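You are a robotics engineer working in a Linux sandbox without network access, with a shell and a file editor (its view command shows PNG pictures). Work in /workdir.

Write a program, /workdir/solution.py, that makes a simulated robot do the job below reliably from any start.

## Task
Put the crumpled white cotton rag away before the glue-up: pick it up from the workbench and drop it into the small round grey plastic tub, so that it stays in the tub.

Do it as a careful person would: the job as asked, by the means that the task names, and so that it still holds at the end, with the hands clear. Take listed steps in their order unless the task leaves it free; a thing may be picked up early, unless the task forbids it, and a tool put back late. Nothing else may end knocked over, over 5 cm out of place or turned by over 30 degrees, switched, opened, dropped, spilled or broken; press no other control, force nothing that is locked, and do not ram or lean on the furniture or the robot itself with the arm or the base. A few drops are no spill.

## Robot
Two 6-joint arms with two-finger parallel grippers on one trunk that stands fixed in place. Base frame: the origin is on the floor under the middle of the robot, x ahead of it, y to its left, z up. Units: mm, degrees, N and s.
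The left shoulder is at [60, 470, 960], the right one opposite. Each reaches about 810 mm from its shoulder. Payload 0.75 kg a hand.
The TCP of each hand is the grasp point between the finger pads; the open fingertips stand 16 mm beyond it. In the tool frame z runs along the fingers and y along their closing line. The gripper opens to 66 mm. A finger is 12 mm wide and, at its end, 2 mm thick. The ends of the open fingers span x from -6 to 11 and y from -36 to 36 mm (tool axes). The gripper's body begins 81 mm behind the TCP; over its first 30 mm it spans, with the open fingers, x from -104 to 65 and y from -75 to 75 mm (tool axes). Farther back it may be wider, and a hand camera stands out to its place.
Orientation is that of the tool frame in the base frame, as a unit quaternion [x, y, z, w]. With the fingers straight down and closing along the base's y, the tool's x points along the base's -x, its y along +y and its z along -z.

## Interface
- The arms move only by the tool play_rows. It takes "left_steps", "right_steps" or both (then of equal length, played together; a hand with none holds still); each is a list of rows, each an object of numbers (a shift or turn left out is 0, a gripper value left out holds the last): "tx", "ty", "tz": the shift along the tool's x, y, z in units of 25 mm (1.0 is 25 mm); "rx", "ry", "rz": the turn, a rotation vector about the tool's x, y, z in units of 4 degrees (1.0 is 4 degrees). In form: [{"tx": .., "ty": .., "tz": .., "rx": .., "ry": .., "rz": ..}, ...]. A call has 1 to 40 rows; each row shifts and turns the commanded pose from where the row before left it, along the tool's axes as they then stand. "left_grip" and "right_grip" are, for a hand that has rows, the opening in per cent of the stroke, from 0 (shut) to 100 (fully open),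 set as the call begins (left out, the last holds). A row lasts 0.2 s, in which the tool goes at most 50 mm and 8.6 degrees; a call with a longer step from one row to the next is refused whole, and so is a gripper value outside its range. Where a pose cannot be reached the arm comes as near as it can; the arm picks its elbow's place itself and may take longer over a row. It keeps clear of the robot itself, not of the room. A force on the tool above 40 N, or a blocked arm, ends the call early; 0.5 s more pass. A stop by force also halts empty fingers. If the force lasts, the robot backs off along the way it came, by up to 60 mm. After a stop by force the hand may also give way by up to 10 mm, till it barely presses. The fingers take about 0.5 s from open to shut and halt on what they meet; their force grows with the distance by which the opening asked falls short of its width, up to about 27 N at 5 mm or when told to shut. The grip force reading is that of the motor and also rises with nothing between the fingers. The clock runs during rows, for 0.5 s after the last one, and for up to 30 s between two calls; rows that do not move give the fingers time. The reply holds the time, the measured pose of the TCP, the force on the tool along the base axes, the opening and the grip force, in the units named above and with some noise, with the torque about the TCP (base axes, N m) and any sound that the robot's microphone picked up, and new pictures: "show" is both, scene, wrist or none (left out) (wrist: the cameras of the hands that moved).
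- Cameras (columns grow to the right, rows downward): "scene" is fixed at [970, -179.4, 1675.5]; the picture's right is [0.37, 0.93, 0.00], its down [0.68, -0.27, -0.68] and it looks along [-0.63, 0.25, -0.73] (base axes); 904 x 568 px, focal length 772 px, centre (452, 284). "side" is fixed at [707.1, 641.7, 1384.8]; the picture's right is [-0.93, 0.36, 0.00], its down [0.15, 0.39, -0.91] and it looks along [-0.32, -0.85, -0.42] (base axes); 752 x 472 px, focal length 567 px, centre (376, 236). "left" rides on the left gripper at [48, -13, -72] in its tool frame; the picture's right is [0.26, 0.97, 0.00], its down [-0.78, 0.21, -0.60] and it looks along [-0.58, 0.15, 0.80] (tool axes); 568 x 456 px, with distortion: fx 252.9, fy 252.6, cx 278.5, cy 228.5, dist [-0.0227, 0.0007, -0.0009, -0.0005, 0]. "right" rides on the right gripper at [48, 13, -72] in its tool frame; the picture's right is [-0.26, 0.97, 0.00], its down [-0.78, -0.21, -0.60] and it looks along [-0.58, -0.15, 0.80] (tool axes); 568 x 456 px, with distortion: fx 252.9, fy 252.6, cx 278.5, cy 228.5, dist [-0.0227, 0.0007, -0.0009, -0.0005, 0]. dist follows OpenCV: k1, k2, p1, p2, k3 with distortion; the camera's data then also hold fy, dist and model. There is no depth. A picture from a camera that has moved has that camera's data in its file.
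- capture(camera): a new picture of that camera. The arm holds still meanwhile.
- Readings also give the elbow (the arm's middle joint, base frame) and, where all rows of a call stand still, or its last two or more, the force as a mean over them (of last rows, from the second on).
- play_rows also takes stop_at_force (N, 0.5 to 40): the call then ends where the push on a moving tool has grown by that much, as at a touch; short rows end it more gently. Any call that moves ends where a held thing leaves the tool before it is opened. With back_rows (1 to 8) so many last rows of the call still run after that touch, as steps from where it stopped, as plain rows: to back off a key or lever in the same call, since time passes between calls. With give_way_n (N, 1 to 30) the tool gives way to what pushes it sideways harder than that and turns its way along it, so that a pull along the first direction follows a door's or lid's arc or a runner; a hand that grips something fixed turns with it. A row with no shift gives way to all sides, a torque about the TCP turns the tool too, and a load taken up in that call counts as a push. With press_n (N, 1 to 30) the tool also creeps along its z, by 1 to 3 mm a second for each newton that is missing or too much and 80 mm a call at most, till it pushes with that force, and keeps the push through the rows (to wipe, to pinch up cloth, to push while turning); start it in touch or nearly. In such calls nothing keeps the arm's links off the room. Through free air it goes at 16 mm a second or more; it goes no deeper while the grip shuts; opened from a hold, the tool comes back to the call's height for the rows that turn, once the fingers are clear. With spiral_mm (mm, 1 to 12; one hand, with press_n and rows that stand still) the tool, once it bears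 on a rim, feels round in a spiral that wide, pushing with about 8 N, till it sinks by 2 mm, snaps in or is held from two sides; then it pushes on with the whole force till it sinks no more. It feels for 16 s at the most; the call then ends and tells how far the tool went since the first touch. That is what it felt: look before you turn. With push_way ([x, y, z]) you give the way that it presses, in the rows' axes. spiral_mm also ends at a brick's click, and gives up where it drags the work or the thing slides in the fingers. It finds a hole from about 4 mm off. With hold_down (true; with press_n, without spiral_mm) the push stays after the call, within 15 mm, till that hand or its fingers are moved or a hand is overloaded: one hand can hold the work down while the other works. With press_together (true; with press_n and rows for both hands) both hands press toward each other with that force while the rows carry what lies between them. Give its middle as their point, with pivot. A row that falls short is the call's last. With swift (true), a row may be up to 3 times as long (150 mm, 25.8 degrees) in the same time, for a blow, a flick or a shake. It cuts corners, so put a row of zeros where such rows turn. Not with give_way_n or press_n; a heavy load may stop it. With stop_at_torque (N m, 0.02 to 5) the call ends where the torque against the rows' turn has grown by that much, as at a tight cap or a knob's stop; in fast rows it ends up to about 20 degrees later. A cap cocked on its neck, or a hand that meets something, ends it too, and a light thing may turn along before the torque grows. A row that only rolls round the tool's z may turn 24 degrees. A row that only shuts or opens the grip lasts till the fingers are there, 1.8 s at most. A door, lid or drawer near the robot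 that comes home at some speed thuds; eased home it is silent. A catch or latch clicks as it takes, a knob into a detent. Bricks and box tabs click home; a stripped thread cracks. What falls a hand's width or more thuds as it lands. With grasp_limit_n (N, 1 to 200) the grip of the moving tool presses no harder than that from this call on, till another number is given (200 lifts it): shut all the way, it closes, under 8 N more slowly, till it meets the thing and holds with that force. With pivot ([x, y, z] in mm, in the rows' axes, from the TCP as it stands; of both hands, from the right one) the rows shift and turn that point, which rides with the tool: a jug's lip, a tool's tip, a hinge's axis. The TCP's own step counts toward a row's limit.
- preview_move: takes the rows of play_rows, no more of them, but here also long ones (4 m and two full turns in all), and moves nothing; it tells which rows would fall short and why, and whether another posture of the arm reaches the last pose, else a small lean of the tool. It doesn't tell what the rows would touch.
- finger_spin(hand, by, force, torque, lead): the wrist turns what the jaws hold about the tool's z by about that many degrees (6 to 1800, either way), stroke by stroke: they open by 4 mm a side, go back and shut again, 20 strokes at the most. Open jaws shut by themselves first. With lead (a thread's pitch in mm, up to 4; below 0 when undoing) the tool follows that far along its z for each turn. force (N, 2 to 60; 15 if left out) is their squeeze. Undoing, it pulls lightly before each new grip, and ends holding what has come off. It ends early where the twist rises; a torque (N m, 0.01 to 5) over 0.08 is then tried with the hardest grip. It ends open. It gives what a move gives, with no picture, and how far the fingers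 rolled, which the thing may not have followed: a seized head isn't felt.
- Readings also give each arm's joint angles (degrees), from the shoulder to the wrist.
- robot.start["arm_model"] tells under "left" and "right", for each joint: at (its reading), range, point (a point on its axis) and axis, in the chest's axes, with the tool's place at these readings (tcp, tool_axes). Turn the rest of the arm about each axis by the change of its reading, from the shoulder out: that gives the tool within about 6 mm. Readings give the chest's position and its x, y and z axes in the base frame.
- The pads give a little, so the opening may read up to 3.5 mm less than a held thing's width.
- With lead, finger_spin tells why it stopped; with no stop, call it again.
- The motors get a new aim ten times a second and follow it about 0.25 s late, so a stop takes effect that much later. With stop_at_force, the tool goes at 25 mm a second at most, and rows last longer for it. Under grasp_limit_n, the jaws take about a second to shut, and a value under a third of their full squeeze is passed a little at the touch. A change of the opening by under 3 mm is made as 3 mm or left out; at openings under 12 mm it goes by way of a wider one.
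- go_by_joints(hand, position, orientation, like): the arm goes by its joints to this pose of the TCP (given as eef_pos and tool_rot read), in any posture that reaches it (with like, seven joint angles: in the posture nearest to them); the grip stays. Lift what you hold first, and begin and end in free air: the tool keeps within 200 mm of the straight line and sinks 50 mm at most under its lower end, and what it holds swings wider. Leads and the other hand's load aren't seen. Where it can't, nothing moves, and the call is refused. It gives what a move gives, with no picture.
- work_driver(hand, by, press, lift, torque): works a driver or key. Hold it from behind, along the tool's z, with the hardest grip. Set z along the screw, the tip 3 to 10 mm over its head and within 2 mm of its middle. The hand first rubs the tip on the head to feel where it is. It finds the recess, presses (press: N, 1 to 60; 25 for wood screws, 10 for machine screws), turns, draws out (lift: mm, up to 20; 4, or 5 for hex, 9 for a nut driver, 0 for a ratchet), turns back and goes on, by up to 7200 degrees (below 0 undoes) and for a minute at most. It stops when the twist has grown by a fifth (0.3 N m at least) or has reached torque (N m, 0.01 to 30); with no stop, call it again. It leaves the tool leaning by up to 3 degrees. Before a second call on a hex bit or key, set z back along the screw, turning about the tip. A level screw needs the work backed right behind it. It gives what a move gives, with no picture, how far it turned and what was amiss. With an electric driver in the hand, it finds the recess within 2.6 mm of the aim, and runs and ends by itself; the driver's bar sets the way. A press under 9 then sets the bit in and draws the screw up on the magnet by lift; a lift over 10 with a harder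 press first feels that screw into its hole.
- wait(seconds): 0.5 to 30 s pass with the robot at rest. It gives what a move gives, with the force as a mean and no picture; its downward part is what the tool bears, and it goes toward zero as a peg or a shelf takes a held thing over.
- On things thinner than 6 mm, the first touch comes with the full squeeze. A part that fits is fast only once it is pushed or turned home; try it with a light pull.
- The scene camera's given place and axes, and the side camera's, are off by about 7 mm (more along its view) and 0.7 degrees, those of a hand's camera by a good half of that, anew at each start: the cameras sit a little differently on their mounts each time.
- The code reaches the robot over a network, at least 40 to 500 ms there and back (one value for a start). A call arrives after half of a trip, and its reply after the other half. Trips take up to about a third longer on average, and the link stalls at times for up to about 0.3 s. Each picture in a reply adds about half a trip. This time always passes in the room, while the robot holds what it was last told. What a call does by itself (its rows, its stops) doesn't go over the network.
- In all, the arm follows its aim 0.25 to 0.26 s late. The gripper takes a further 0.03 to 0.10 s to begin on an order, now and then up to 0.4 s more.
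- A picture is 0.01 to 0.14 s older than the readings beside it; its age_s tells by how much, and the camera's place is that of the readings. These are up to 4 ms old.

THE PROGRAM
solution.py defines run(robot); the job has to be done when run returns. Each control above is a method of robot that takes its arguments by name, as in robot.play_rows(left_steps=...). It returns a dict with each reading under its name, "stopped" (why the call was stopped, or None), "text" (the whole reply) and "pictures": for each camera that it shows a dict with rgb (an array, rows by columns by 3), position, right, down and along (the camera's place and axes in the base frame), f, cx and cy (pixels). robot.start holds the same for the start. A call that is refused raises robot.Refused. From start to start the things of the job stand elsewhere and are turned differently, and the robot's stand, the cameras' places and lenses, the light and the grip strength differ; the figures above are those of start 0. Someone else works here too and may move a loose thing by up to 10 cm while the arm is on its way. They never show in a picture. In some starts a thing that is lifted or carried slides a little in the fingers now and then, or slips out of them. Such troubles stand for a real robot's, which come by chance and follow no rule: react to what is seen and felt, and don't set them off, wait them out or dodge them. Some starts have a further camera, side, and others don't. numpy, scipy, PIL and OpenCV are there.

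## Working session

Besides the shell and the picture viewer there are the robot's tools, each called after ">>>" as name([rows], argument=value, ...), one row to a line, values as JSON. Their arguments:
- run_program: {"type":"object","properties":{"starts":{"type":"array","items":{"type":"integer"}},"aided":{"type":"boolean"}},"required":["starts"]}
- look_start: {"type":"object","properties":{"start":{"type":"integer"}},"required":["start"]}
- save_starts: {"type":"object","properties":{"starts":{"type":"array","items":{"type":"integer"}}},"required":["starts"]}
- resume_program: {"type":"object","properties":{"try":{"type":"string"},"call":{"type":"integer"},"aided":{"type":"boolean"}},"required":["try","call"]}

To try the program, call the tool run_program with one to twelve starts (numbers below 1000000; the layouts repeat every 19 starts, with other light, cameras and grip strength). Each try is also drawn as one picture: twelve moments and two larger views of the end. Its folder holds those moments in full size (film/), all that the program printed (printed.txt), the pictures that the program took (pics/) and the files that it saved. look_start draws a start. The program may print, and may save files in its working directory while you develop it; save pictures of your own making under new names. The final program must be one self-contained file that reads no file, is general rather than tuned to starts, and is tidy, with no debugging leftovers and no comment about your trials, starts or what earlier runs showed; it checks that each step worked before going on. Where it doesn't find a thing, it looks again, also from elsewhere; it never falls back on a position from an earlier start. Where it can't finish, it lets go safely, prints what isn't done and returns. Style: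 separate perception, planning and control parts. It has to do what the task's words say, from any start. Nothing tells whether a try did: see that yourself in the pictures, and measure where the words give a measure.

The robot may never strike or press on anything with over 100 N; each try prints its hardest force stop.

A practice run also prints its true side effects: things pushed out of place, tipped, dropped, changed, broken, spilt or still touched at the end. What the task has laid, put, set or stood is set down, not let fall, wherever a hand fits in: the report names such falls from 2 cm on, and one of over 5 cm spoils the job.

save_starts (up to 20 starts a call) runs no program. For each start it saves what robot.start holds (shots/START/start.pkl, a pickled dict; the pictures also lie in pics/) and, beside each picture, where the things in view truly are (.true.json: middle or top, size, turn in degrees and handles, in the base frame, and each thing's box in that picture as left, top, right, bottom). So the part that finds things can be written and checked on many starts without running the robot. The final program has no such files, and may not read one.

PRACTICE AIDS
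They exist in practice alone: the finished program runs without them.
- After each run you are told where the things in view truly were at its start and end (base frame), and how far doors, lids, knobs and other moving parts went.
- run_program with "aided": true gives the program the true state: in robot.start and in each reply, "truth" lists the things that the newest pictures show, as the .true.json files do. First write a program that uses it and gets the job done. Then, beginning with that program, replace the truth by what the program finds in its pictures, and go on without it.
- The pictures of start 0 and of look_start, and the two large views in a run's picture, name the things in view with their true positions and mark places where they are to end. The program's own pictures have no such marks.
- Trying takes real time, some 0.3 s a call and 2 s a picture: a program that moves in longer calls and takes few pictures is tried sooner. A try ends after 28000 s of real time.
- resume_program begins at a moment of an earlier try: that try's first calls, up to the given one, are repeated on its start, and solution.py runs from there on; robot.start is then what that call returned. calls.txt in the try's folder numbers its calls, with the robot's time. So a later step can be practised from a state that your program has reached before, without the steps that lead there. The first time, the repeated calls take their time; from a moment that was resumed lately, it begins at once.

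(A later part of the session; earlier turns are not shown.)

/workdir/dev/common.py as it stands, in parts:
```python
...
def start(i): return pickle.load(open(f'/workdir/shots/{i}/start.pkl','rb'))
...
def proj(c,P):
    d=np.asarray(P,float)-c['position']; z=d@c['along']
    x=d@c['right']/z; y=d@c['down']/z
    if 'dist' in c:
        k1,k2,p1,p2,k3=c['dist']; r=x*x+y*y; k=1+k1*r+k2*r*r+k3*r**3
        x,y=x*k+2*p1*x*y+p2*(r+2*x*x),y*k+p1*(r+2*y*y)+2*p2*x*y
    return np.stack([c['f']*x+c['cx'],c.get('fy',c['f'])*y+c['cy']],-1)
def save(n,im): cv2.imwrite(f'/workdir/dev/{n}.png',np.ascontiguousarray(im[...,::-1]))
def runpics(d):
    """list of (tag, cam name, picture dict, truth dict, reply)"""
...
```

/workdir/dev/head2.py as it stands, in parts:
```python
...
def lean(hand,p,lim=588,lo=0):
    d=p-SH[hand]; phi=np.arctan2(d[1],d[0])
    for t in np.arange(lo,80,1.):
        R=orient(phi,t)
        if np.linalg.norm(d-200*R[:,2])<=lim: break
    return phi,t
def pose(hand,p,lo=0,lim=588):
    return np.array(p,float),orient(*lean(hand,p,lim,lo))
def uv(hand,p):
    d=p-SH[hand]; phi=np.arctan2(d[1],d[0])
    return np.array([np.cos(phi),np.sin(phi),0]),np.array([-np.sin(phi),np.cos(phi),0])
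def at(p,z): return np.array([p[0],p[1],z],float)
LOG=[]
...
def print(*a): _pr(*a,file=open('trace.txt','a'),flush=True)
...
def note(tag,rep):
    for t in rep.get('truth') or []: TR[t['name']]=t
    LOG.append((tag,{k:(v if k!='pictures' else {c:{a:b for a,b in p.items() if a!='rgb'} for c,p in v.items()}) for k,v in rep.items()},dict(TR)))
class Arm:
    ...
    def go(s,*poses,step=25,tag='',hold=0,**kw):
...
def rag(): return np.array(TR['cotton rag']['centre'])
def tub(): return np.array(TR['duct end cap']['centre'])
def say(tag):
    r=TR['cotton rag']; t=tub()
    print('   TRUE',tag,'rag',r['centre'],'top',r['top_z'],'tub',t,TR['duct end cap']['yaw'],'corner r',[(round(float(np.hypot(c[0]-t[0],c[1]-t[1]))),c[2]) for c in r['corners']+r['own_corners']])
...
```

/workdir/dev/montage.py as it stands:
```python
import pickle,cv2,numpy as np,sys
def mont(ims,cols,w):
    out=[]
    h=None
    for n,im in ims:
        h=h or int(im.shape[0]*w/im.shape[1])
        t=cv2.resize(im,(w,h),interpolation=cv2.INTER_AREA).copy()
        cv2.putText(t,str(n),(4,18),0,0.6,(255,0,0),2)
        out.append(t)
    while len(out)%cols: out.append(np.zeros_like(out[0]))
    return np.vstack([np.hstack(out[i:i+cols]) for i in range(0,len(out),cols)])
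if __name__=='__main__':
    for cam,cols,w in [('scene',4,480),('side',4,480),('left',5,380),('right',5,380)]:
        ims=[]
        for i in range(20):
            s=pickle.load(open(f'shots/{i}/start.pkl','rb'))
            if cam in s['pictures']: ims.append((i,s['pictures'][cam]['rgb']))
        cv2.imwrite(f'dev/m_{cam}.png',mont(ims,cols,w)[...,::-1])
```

View /workdir/dev/a.png

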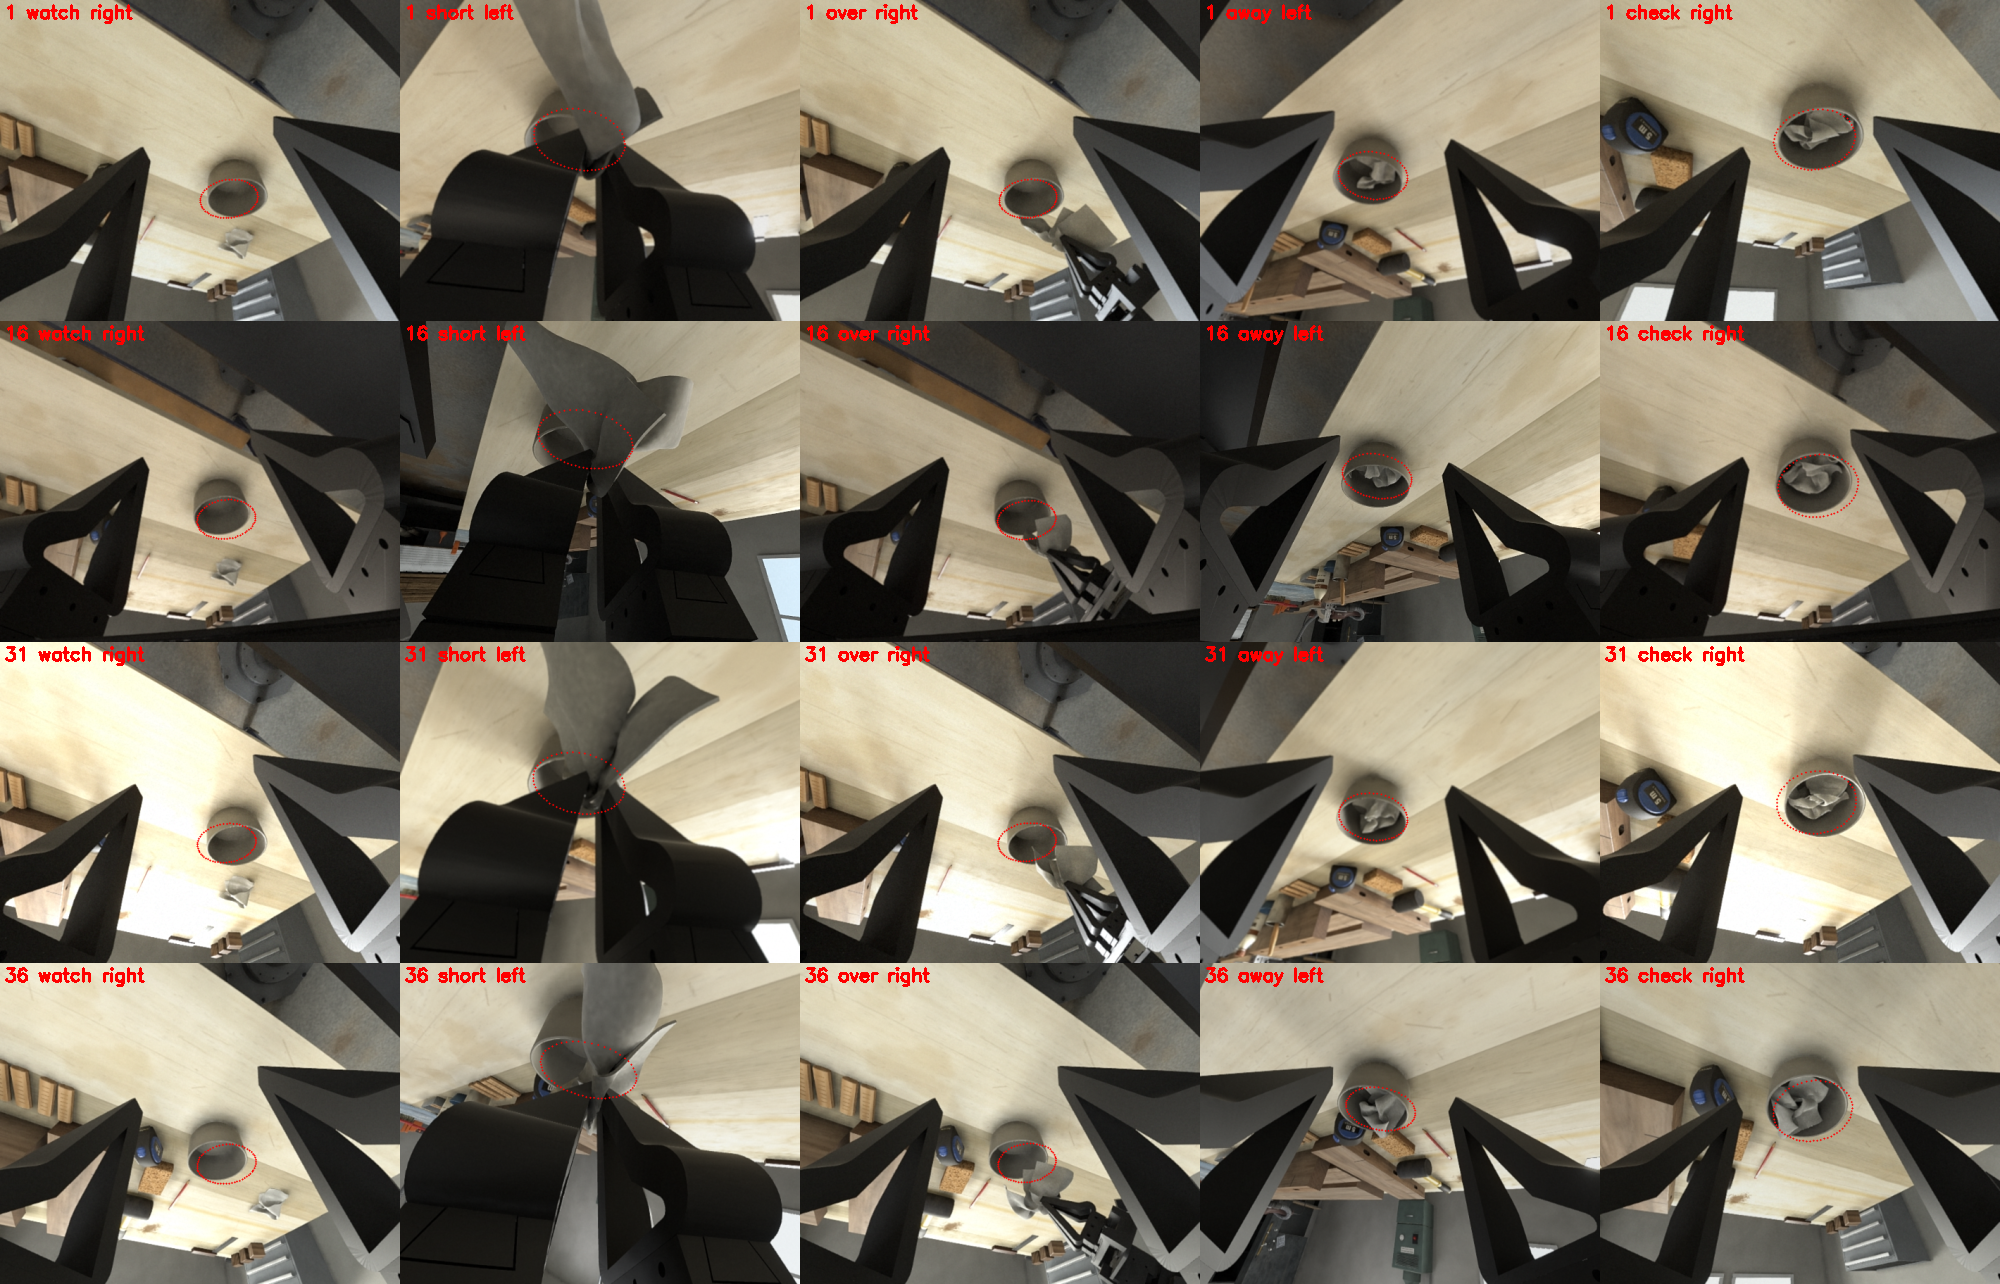

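```bash
cd /workdir; python3 -c "
import sys; sys.path.insert(0,'dev')
from common import *
rows=[[],[],[],[]]
for s in (1,21,31,35,16,47):
    for tag,c,p,tr,rep in runpics(f'runs/009_start{s}'):
        if (tag,c) in [('look','left'),('pre','left')]:
            f=cv2.GaussianBlur(p['rgb'].astype(np.float32),(0,0),1)+2
            ch=np.log((f[...,0]+f[...,1])/2/f[...,2]); m=np.median(ch[:150][f[:150].min(-1)>70])
            v=np.clip((ch-m)*600+160,0,255).astype(np.uint8)
            k=2*(tag=='pre')
            rows[k].append((f'{s} {tag}',p['rgb'][:320])); rows[k+1].append(('',cv2.applyColorMap(v,cv2.COLORMAP_TURBO)[:320,:,::-1]))
save('a',mont(sum(rows,[]),6,330))
"
```

```text
(no output)
```

View /workdir/dev/a.png

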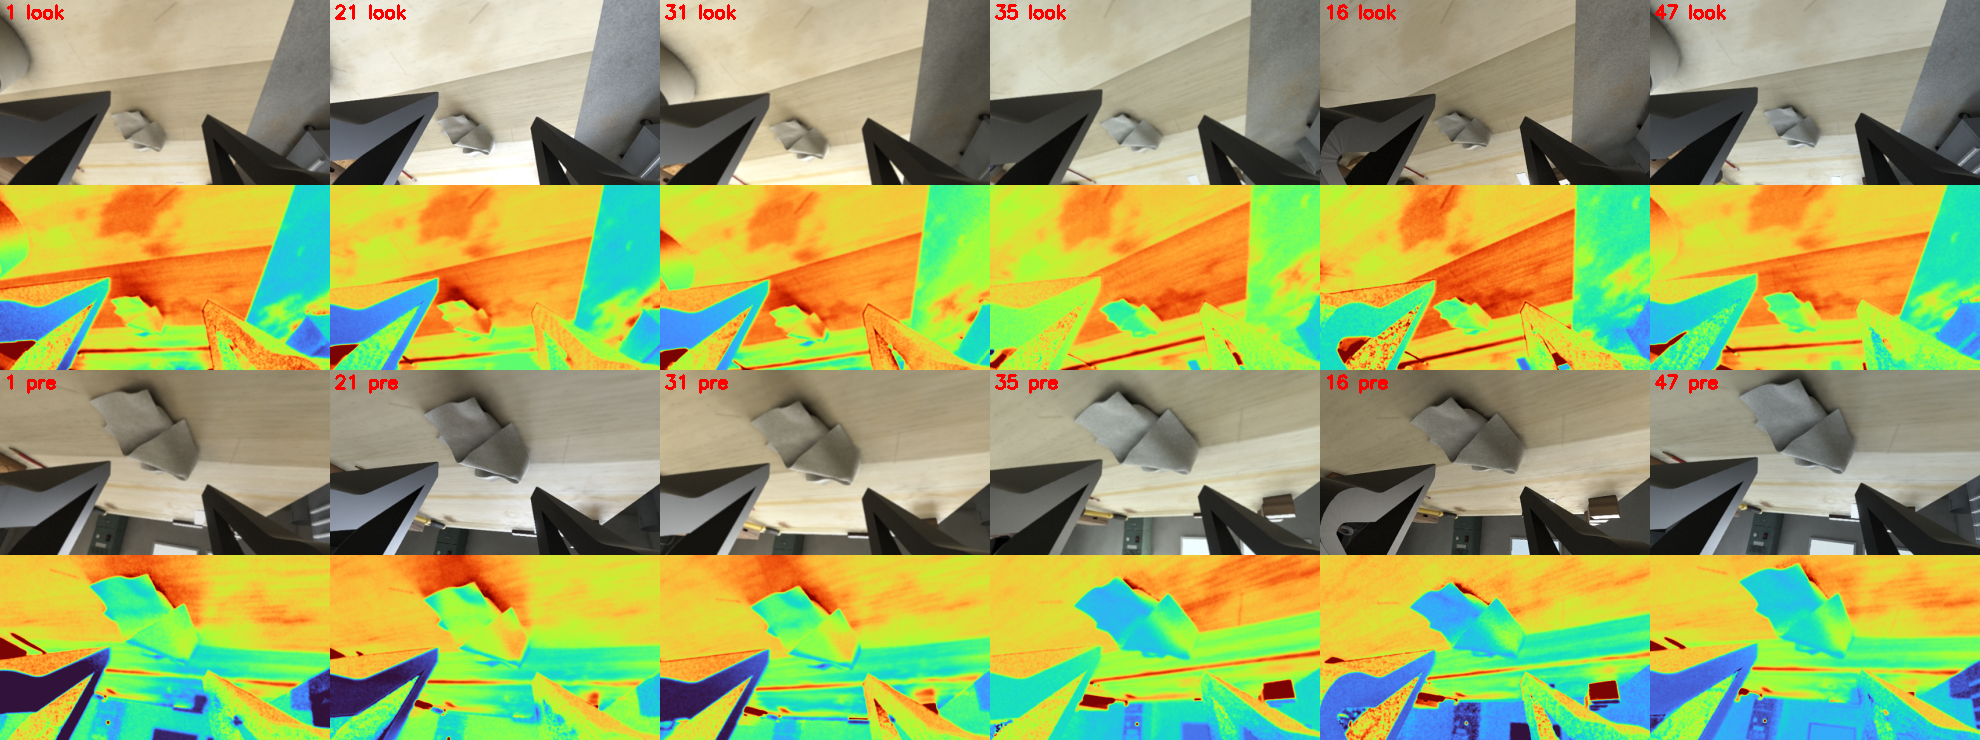

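```bash
cd /workdir; python3 -c "
import sys; sys.path.insert(0,'dev')
from common import *
rows=[[] for _ in range(8)]
def feat(p,r,k):
    X,Y=np.meshgrid(np.arange(-200,160,1.5)+r[0],np.arange(-240,240,1.5)+r[1],indexing='ij')
    P=np.stack([X,Y,0*X+910],-1); uv=proj(p,P).astype(np.float32); uv[(P-p['position'])@p['along']<20]=-9
    o=cv2.remap(cv2.GaussianBlur(p['rgb'].astype(np.float32),(0,0),.8),uv[...,0],uv[...,1],cv2.INTER_LINEAR)+2
    ch=np.log((o[...,0]+o[...,1])/2/o[...,2])+k*np.log(o.mean(-1)); ok=o.mean(-1)>0.6*np.percentile(o.mean(-1),90)
    v=np.clip((ch-np.median(ch[ok]))*500+170,0,255).astype(np.uint8)
    return cv2.applyColorMap(v,cv2.COLORMAP_TURBO)[...,::-1]
for s in (1,21,31,35,16,47,36,43):
    for tag,c,p,tr,rep in runpics(f'runs/009_start{s}'):
        L=[('start','scene'),('start','side'),('look','left'),('pre','left')]
        if (tag,c) in L:
            k=L.index((tag,c)); r=tr['cotton rag']['centre']
            rows[2*k].append((f'{s} {tag} {c}',feat(p,r,.15))); rows[2*k+1].append(('',feat(p,r,.3)))
save('a',mont(sum(rows,[]),8,240))
"
```

```text
(no output)
```

View /workdir/dev/a.png

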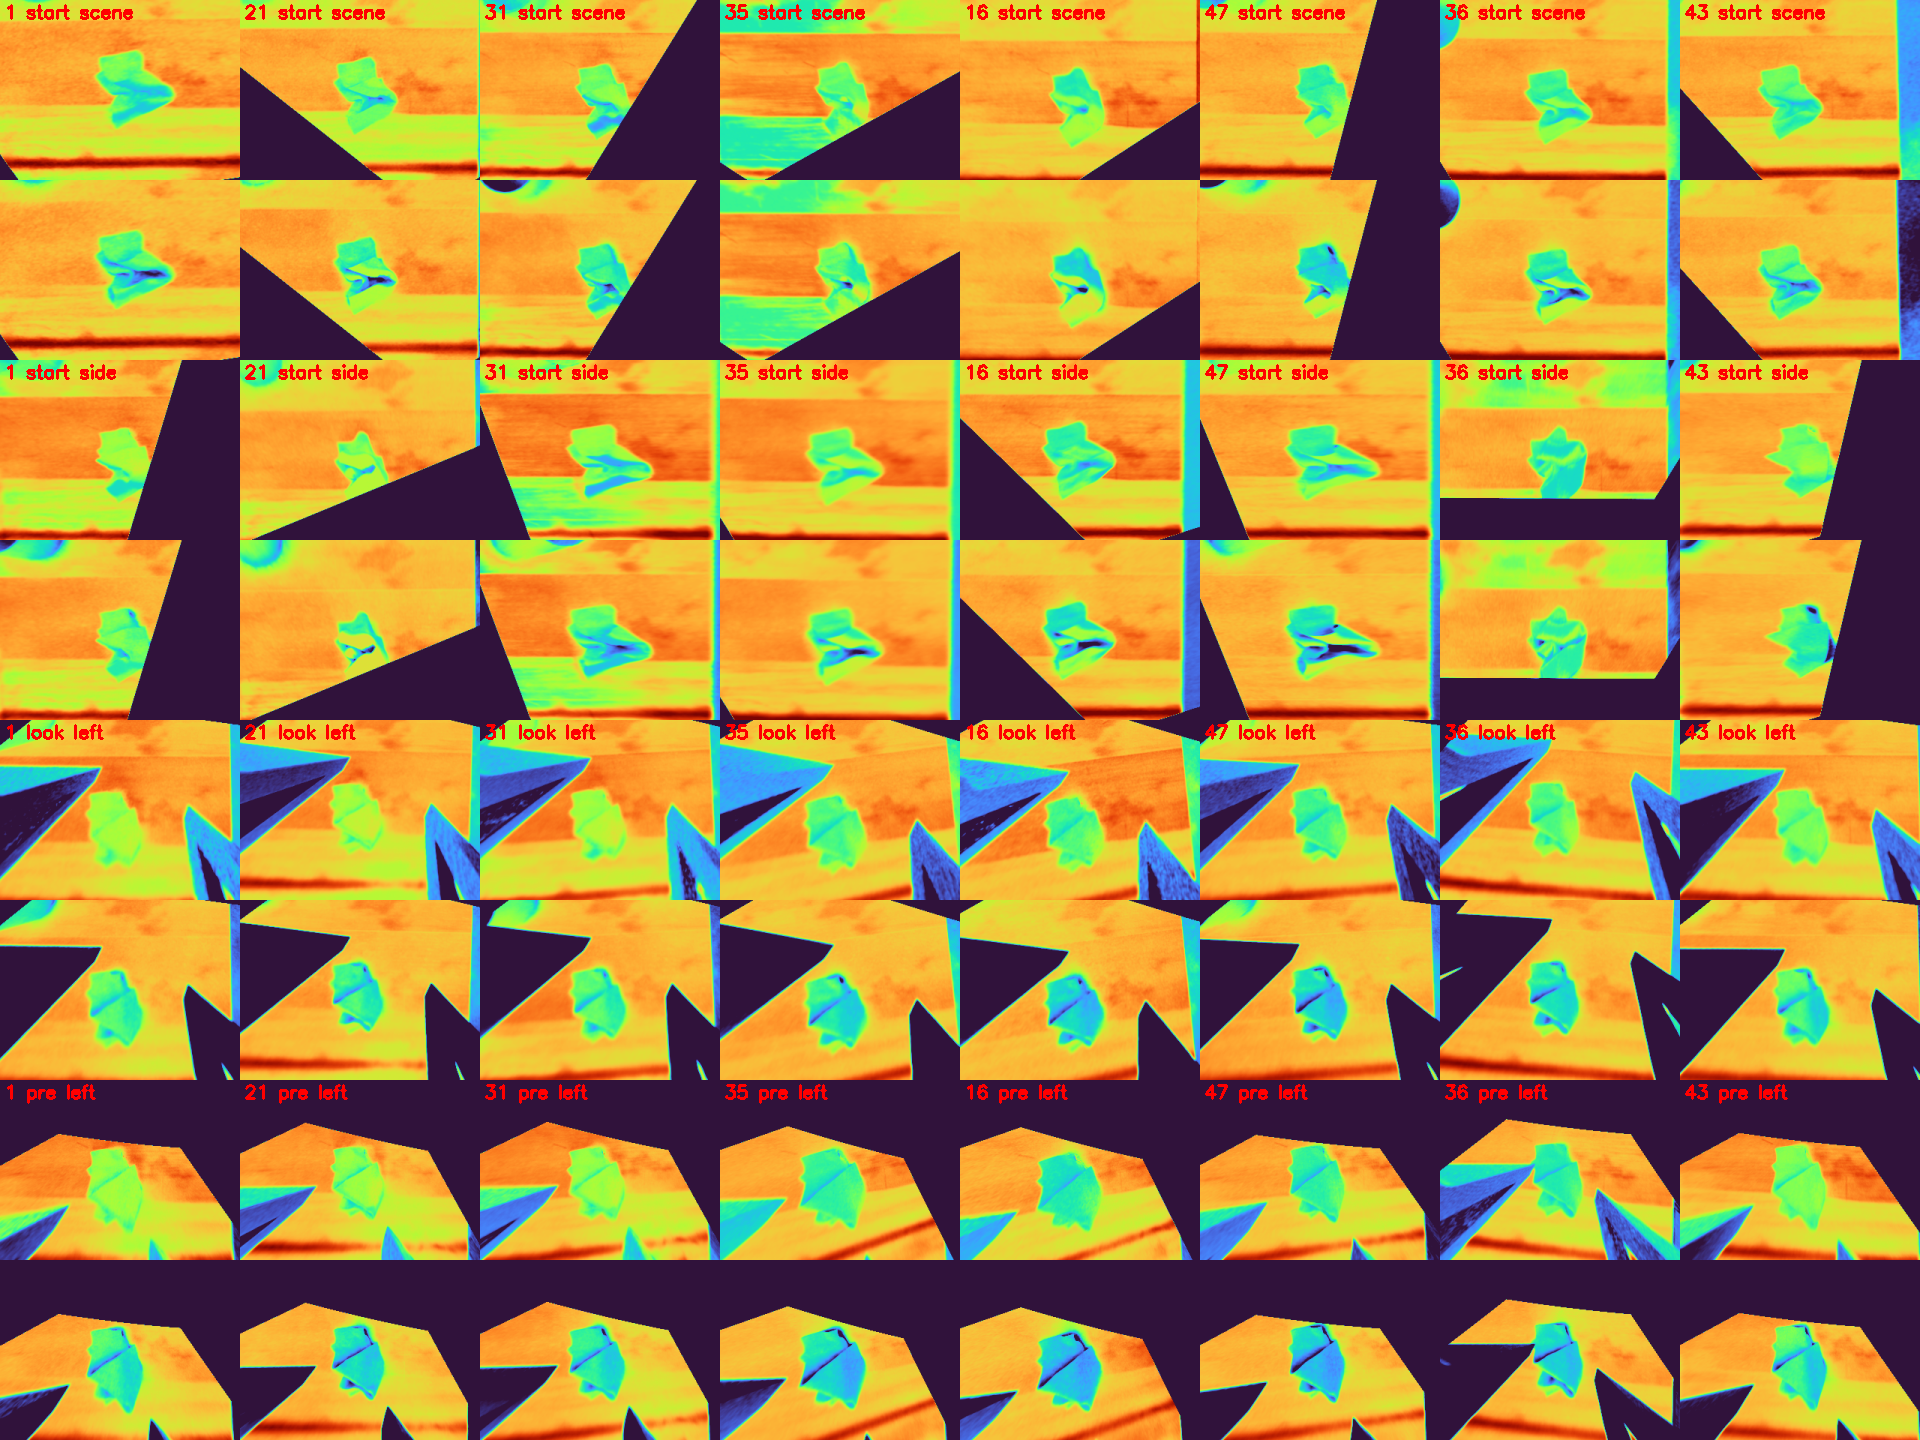

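```bash
cd /workdir; python3 -c "
import sys; sys.path.insert(0,'dev')
from common import *
from scipy.spatial.transform import Rotation as Rot
ims=[]
for i in (10,12,19):
    s=start(i); c=s['pictures']['side']; p=np.array(s['right_eef_pos']); R=Rot.from_quat(s['right_tool_rot']).as_matrix()
    X,Zz=np.meshgrid(np.arange(-120,90,.35),np.arange(-150,40,.35))
    P=p+np.stack([X,0*X-38,Zz],-1)@R.T
    uv=proj(c,P).astype(np.float32); o=cv2.remap(c['rgb'],uv[...,0],uv[...,1],cv2.INTER_CUBIC)
    o=(255*(o/255.)**.55).astype(np.uint8)
    for x in range(-120,90,20):
        for z in range(-140,40,20): cv2.circle(o,(int((x+120)/.35),int((z+150)/.35)),4 if (x,z)==(0,0) else 2,(255,0,0),-1)
    ims.append((i,o))
save('a',mont(ims,3,600))
cams=[]
for i in range(100):
    s=start(i); c=s['pictures']['left']; p=np.array(s['left_eef_pos']); R=Rot.from_quat(s['left_tool_rot']).as_matrix()
    cams.append([*(R.T@(c['position']-p)),*(R.T@c['along']),c['f'],c['dist'][0],c['dist'][1]])
cams=np.array(cams); print(cams.min(0).round(3),cams.max(0).round(3))
"
cp dev/head2.py solution.py; cat >> solution.py <<'E'
def rolled(P,deg): return P[0],P[1]@Rot.from_rotvec([0,0,np.radians(deg)]).as_matrix()
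def run(robot):
    note('start',robot.start); say('start')
    rng=np.random.default_rng(int(abs(robot.start['pictures']['scene']['position'][0])*10))
    a=Arm(robot,'left'); b=Arm(robot,'right')
    ur,vr=uv('right',tub()); park=pose('right',at(tub()-260*ur,1140))
    b.go(park,tag='watch')
    u,v=uv('left',tub())
    a.go(pose('left',at(tub()-130*u,1100),lo=40),pose('left',at(tub()-78*u,1043),lo=42),tag='aim',show='both'); say('aim')
    u,v=uv('left',rag()); g=at(rag()+5*u,908); p,R=pose('left',g,lim=592); t=lean('left',g,592)[1]
    a.go(pose('left',at(g-100*u,1070),lo=t-12),pose('left',at(g-75*u,1000),lo=t-12),tag='pre',show='both'); say('pre')
    u,v=uv('left',rag()); g=at(rag()+rng.uniform(-30,5)*u+rng.uniform(-20,20)*v,912); p,R=pose('left',g,lim=592); t=lean('left',g,592)[1]
    a.go(pose('left',at(g-10*u,960),lo=t,lim=594),(g,R),tag='down',step=10,hold=1)
    a.go((g,R),tag='shut',grip=0,hold=2)
    a.go(pose('left',at(g-30*u,1070),lo=t,lim=592),tag='lift',step=15,show='wrist'); say('lift')
    u,v=uv('left',tub()); an=rng.uniform(0,6.28); c=tub()+rng.uniform(20,55)*(np.cos(an)*u+np.sin(an)*v)-10*u
    t=lean('left',at(c,995),594)[1]
    a.go(pose('left',at(c-20*u,1080),lo=t),pose('left',at(c,995),lo=t,lim=596),tag='in',step=15); say('in')
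    a.go((a.p,a.R),tag='open',grip=100,hold=2)
    c=tub()
    a.go(pose('left',at(c-50*u,1070),lo=t),pose('left',at(c-130*u,1090)),tag='away',show='both',step=20); say('away')
    a.go(rolled(pose('left',at(c-70*u,1100),lo=36),165),tag='top',show='wrist')
    a.go(pose('left',at(c-300*u,1130)),tag='back',show='scene')
    ur,vr=uv('right',tub())
    b.go(pose('right',at(tub()-110*ur,1090)),tag='check',show='wrist')
    b.go(rolled(pose('right',at(tub()-55*ur,1080),lo=36),165),tag='top',show='wrist'); say('end')
    pickle.dump(LOG,open('log.pkl','wb'))
E
```

```text
[ 4.6899e+01 -1.3819e+01 -7.2917e+01 -5.7900e-01  1.5000e-01  8.0100e-01
  2.5290e+02 -2.3000e-02  1.0000e-03] [ 4.9408e+01 -1.1513e+01 -7.1057e+01 -5.7400e-01  1.5600e-01  8.0400e-01
  2.5290e+02 -2.3000e-02  1.0000e-03]
```

View /workdir/dev/a.png

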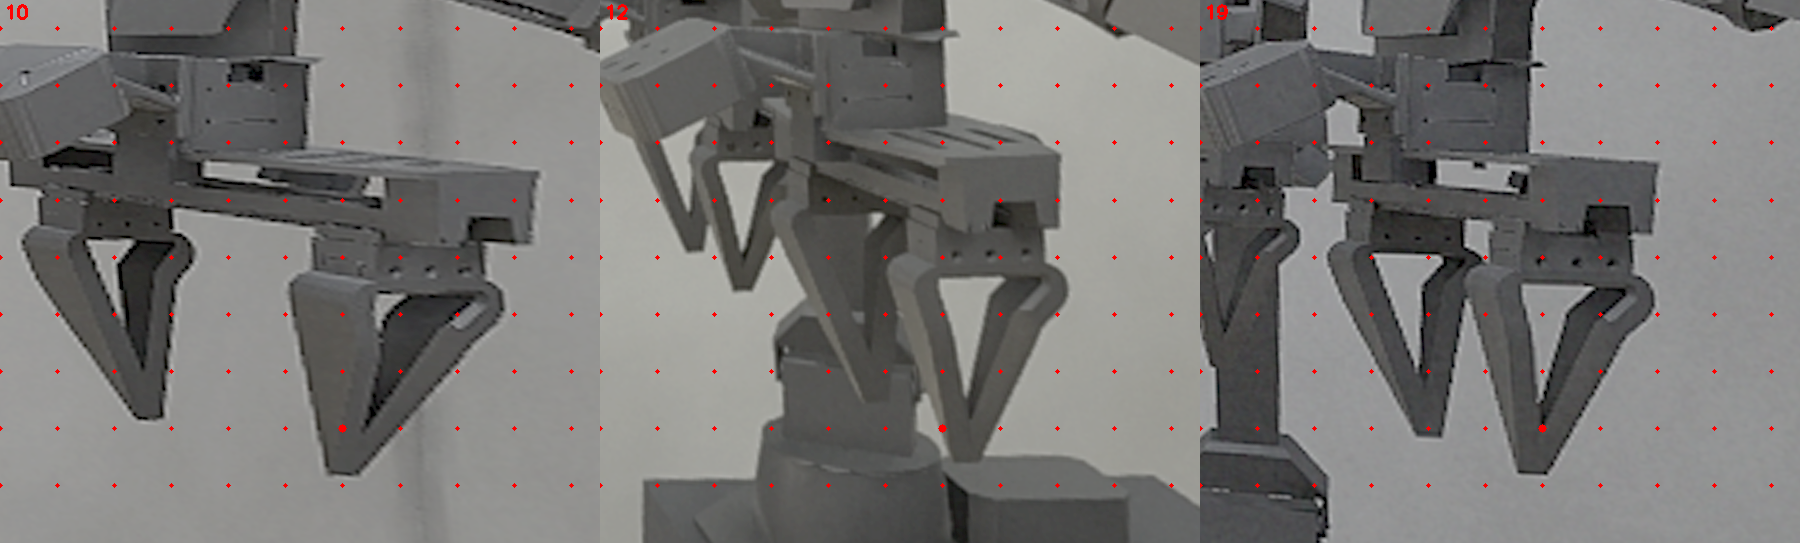

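>>> run_program(starts=[2,3,18,21,25,31,60,71], aided=true)

```text
start 2: the program ran to its end; ended at 57 s after 13 calls; force stops 0; side effects: none; picture: runs/010_start2/film.png
truly, at the start (base frame, mm): cotton rag middle [684.0, 117.0, 910.0], its own corners [[767.0, 98.0, 901.0], [660.0, 56.0, 901.0], [625.0, 63.0, 903.0], [651.0, 153.0, 901.0]], 44% lying open; duct end cap middle [450.0, -104.0, 933.0], turned 178.0 degrees; tape measure middle [600.0, -300.0, 933.0], turned -140.0 degrees
truly, at the end (base frame, mm): cotton rag middle [400.0, -84.0, 947.0], its own corners [[407.0, -82.0, 905.0], [392.0, -131.0, 913.0], [380.0, -127.0, 901.0], [388.0, -44.0, 938.0]], 25% lying open; duct end cap middle [450.0, -104.0, 933.0], turned 178.0 degrees; tape measure middle [600.0, -300.0, 933.0], turned -140.0 degrees; sanding block middle [710.0, -250.0, 915.0], turned -175.0 degrees; pencil middle [780.0, -155.0, 904.0], turned -176.0 degrees; beech tenon middle [588.0, -473.0, 906.0], turned 93.0 degrees; beech tenon middle [588.0, -506.0, 906.0], turned -46.0 degrees

start 3: the program ran to its end; ended at 52 s after 13 calls; force stops 0; side effects: none; picture: runs/010_start3/film.png
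truly, at the start (base frame, mm): cotton rag middle [684.0, 117.0, 910.0], its own corners [[767.0, 98.0, 901.0], [660.0, 56.0, 901.0], [625.0, 63.0, 903.0], [651.0, 153.0, 901.0]], 44% lying open; duct end cap middle [515.0, -73.0, 933.0], turned 174.0 degrees
truly, at the end (base frame, mm): cotton rag middle [514.0, -82.0, 925.0], its own corners [[498.0, -120.0, 959.0], [501.0, -121.0, 910.0], [469.0, -97.0, 929.0], [498.0, -51.0, 905.0]], 24% lying open; duct end cap middle [515.0, -73.0, 933.0], turned 174.0 degrees; tape measure middle [600.0, -300.0, 933.0], turned -140.0 degrees; sanding block middle [710.0, -250.0, 915.0], turned -175.0 degrees; pencil middle [780.0, -155.0, 904.0], turned -176.0 degrees; beech tenon middle [588.0, -473.0, 906.0], turned 93.0 degrees

start 18: the program ran to its end; ended at 53 s after 13 calls; force stops 0; side effects: none; picture: runs/010_start18/film.png
truly, at the start (base frame, mm): cotton rag middle [684.0, 117.0, 910.0], its own corners [[767.0, 98.0, 901.0], [660.0, 56.0, 901.0], [625.0, 63.0, 903.0], [651.0, 153.0, 901.0]], 44% lying open; duct end cap middle [487.0, 39.0, 933.0], turned 38.0 degrees; glue brush middle [600.0, -620.0, 993.0], turned 179.0 degrees; beech tenon middle [588.0, -473.0, 906.0], turned 93.0 degrees; beech tenon middle [588.0, -506.0, 906.0], turned -46.0 degrees; beech tenon middle [588.0, -546.0, 906.0], turned 12.0 degrees; beech tenon middle [588.0, -579.0, 906.0], turned -27.0 degrees; brush tin middle [600.0, -640.0, 945.0], turned -180.0 degrees; tape measure middle [600.0, -300.0, 933.0], turned -140.0 degrees
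truly, at the end (base frame, mm): cotton rag middle [432.0, 63.0, 952.0], its own corners [[445.0, 61.0, 924.0], [421.0, 75.0, 901.0], [401.0, 19.0, 902.0], [409.0, 97.0, 975.0]], 20% lying open; duct end cap middle [487.0, 39.0, 933.0], turned 38.0 degrees; tape measure middle [600.0, -300.0, 933.0], turned -140.0 degrees; sanding block middle [710.0, -250.0, 915.0], turned -175.0 degrees; pencil middle [780.0, -155.0, 904.0], turned -176.0 degrees

start 21: the program ran to its end; ended at 55 s after 13 calls; force stops 0; side effects: none; picture: runs/010_start21/film.png
truly, at the start (base frame, mm): cotton rag middle [684.0, 117.0, 910.0], its own corners [[767.0, 98.0, 901.0], [660.0, 55.0, 901.0], [625.0, 62.0, 903.0], [651.0, 153.0, 901.0]], 44% lying open; duct end cap middle [450.0, -104.0, 933.0], turned 178.0 degrees; tape measure middle [600.0, -300.0, 933.0], turned -140.0 degrees
truly, at the end (base frame, mm): cotton rag middle [413.0, -65.0, 947.0], its own corners [[459.0, -94.0, 909.0], [392.0, -105.0, 913.0], [384.0, -104.0, 901.0], [413.0, -29.0, 929.0]], 26% lying open; duct end cap middle [450.0, -104.0, 933.0], turned 178.0 degrees; tape measure middle [600.0, -300.0, 933.0], turned -140.0 degrees; sanding block middle [710.0, -250.0, 915.0], turned -175.0 degrees; pencil middle [780.0, -155.0, 904.0], turned -176.0 degrees; beech tenon middle [587.0, -474.0, 906.0], turned 93.0 degrees; beech tenon middle [587.0, -506.0, 906.0], turned -46.0 degrees

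start 25: the program ran to its end; ended at 50 s after 13 calls; force stops 0; side effects: none; picture: runs/010_start25/film.png
truly, at the start (base frame, mm): cotton rag middle [684.0, 67.0, 910.0], its own corners [[767.0, 48.0, 901.0], [660.0, 5.0, 901.0], [625.0, 12.0, 903.0], [651.0, 103.0, 901.0]], 44% lying open; duct end cap middle [583.0, -62.0, 933.0], turned -98.0 degrees
truly, at the end (base frame, mm): cotton rag middle [560.0, 9.0, 920.0], its own corners [[510.0, -14.0, 901.0], [610.0, -8.0, 904.0], [524.0, -29.0, 913.0], [516.0, -25.0, 928.0]], 23% lying open; duct end cap middle [583.0, -62.0, 933.0], turned -98.0 degrees; tape measure middle [600.0, -350.0, 933.0], turned -140.0 degrees; sanding block middle [710.0, -300.0, 915.0], turned -175.0 degrees; pencil middle [780.0, -205.0, 904.0], turned -176.0 degrees; rubber mallet middle [980.0, -305.0, 929.0], turned -177.0 degrees

start 31: the program ran to its end; ended at 50 s after 13 calls; force stops 0; side effects: none; picture: runs/010_start31/film.png
truly, at the start (base frame, mm): cotton rag middle [684.0, 117.0, 910.0], its own corners [[767.0, 98.0, 901.0], [660.0, 56.0, 901.0], [625.0, 63.0, 903.0], [651.0, 153.0, 901.0]], 44% lying open; duct end cap middle [468.0, -50.0, 933.0], turned 87.0 degrees; tape measure middle [600.0, -300.0, 933.0], turned -140.0 degrees
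truly, at the end (base frame, mm): cotton rag middle [511.0, 0.0, 927.0], its own corners [[499.0, -17.0, 905.0], [482.0, 0.0, 905.0], [474.0, -29.0, 977.0], [502.0, -20.0, 951.0]], 22% lying open; duct end cap middle [527.0, -8.0, 933.0], turned 84.0 degrees; tape measure middle [600.0, -300.0, 933.0], turned -140.0 degrees; sanding block middle [710.0, -250.0, 915.0], turned -175.0 degrees; pencil middle [780.0, -155.0, 904.0], turned -176.0 degrees

start 60: the program ran to its end; ended at 54 s after 13 calls; force stops 0; side effects: none; picture: runs/010_start60/film.png
truly, at the start (base frame, mm): cotton rag middle [684.0, 117.0, 910.0], its own corners [[767.0, 98.0, 901.0], [660.0, 55.0, 901.0], [625.0, 62.0, 903.0], [651.0, 153.0, 901.0]], 44% lying open; duct end cap middle [515.0, -73.0, 933.0], turned 174.0 degrees; tape measure middle [600.0, -300.0, 933.0], turned -140.0 degrees
truly, at the end (base frame, mm): cotton rag middle [528.0, -106.0, 942.0], its own corners [[563.0, -143.0, 926.0], [480.0, -113.0, 959.0], [472.0, -101.0, 928.0], [556.0, -82.0, 905.0]], 23% lying open; duct end cap middle [515.0, -73.0, 933.0], turned 174.0 degrees; tape measure middle [600.0, -300.0, 933.0], turned -140.0 degrees; sanding block middle [710.0, -250.0, 915.0], turned -175.0 degrees; pencil middle [780.0, -155.0, 904.0], turned -176.0 degrees; beech tenon middle [587.0, -474.0, 906.0], turned 93.0 degrees

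start 71: the program ran to its end; ended at 56 s after 13 calls; force stops 0; side effects: none; picture: runs/010_start71/film.png
truly, at the start (base frame, mm): cotton rag middle [684.0, 167.0, 910.0], its own corners [[767.0, 148.0, 901.0], [660.0, 105.0, 901.0], [625.0, 112.0, 903.0], [651.0, 203.0, 901.0]], 44% lying open; duct end cap middle [397.0, -52.0, 933.0], turned -160.0 degrees; tape measure middle [600.0, -250.0, 933.0], turned -140.0 degrees
truly, at the end (base frame, mm): cotton rag middle [382.0, -29.0, 937.0], its own corners [[357.0, -64.0, 905.0], [335.0, -39.0, 973.0], [337.0, -14.0, 984.0], [440.0, -45.0, 939.0]], 23% lying open; duct end cap middle [397.0, -52.0, 933.0], turned -160.0 degrees; tape measure middle [600.0, -250.0, 933.0], turned -140.0 degrees; sanding block middle [710.0, -200.0, 915.0], turned -175.0 degrees; beech tenon middle [587.0, -424.0, 906.0], turned 93.0 degrees
```

```bash
cd /workdir; cut -c1-110 runs/010_start31/trace.txt; grep -h -E "stopped|\['" runs/010_*/trace.txt | cut -c1-300; python3 -c "
import sys; sys.path.insert(0,'dev')
from common import *
ims=[]
for s in (2,3,18,25,31,60,71):
    for tag,c,p,tr,rep in runpics(f'runs/010_start{s}'):
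        if (tag,c) in [('aim','left'),('away','left'),('top','left'),('check','right'),('top','right')]:
            ims.append((f'{s} {tag} {c}',p['rgb'][:340,50:510]))
        if (tag,c)==('back','scene'):
            x,y=proj(p,tr['duct end cap']['centre']).astype(int); im=cv2.copyMakeBorder(p['rgb'],200,200,200,200,0)
            ims.append(('scene',im[y+200-85:y+200+85,x+200-115:x+200+115]))
save('a',mont(ims,6,320))
"
```

```text
   TRUE start rag [684.0, 117.0, 910.0] top 939.0 tub [468. -50. 933.] 87.0 corner r [(193, 903.0), (334, 901.
r watch t 2.3 cmd [ 287. -236. 1140.] err [-0.3 -0.  -3.7] lean 0 F [8.7, 10.4, 8.7] w 66.1 0.1  
l aim t 6.0 cmd [ 420.   11. 1043.] err [-2.6  2.8  0. ] lean 42 F [-12.0, 13.8, -3.9] w 66.1 0.1  
   TRUE aim rag [684.0, 117.0, 910.0] top 939.0 tub [468. -50. 933.] 87.0 corner r [(193, 903.0), (334, 901.0)
l pre t 9.4 cmd [ 623.  151. 1000.] err [-0.6 -0.8  6.6] lean 32 F [5.7, -3.3, 6.4] w 66.1 0.1  
   TRUE pre rag [684.0, 117.0, 910.0] top 939.0 tub [527.  -8. 933.] 84.0 corner r [(121, 903.0), (262, 901.0)
l down t 12.8 cmd [660. 118. 912.] err [ 1.7  1.2 12. ] lean 36 F [11.7, -6.0, 10.5] w 65.8 0.1  
l shut t 15.5 cmd [660. 118. 912.] err [-0.1 -1.7 11.4] lean 36 F [-11.3, 5.7, 5.1] w 4.2 20.3  
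l lift t 18.4 cmd [ 634.  133. 1070.] err [  2.7  -0.1 -29.5] lean 42 F [-2.1, -0.8, -8.6] w 4.2 20.1  
   TRUE lift rag [654.0, 127.0, 999.0] top 1044.0 tub [527.  -8. 933.] 84.0 corner r [(163, 1008.0), (194, 958
l in t 23.3 cmd [490.   3. 995.] err [-0.5  0.4  1.9] lean 25 F [-21.7, 22.5, -9.1] w 4.2 20.2  
   TRUE in rag [502.0, 3.0, 957.0] top 1006.0 tub [527.  -8. 933.] 84.0 corner r [(40, 954.0), (22, 911.0), (4
l open t 25.0 cmd [490.   3. 995.] err [-0.2 -0.2  1. ] lean 25 F [-14.9, 15.3, -5.0] w 65.8 0.0  
l away t 27.6 cmd [ 436.   85. 1090.] err [  3.4  -4.6 -17.2] lean 14 F [3.6, -4.6, -3.7] w 65.8 0.1  
   TRUE away rag [511.0, 0.0, 927.0] top 980.0 tub [527.  -8. 933.] 84.0 corner r [(28, 911.0), (51, 923.0), (
l top t 34.0 cmd [ 478.   42. 1100.] err [-0.4 -0.3 -8.7] lean 36 F [-9.9, 9.4, -9.9] w 65.8 0.1  
l back t 40.4 cmd [ 317.  207. 1130.] err [ 3.4 -3.5 -5.6] lean 0 F [12.6, -12.9, 9.6] w 65.8 0.1  
r check t 43.2 cmd [ 449.  -85. 1090.] err [-2.8 -1.8  4. ] lean 16 F [-16.3, -15.9, -12.4] w 66.1 0.0  
r top t 49.8 cmd [ 488.  -47. 1080.] err [  2.8  -0.7 -11.7] lean 36 F [10.9, 10.2, 4.3] w 66.1 0.0  
   TRUE end rag [511.0, 0.0, 927.0] top 980.0 tub [527.  -8. 933.] 84.0 corner r [(28, 911.0), (51, 923.0), (5
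```

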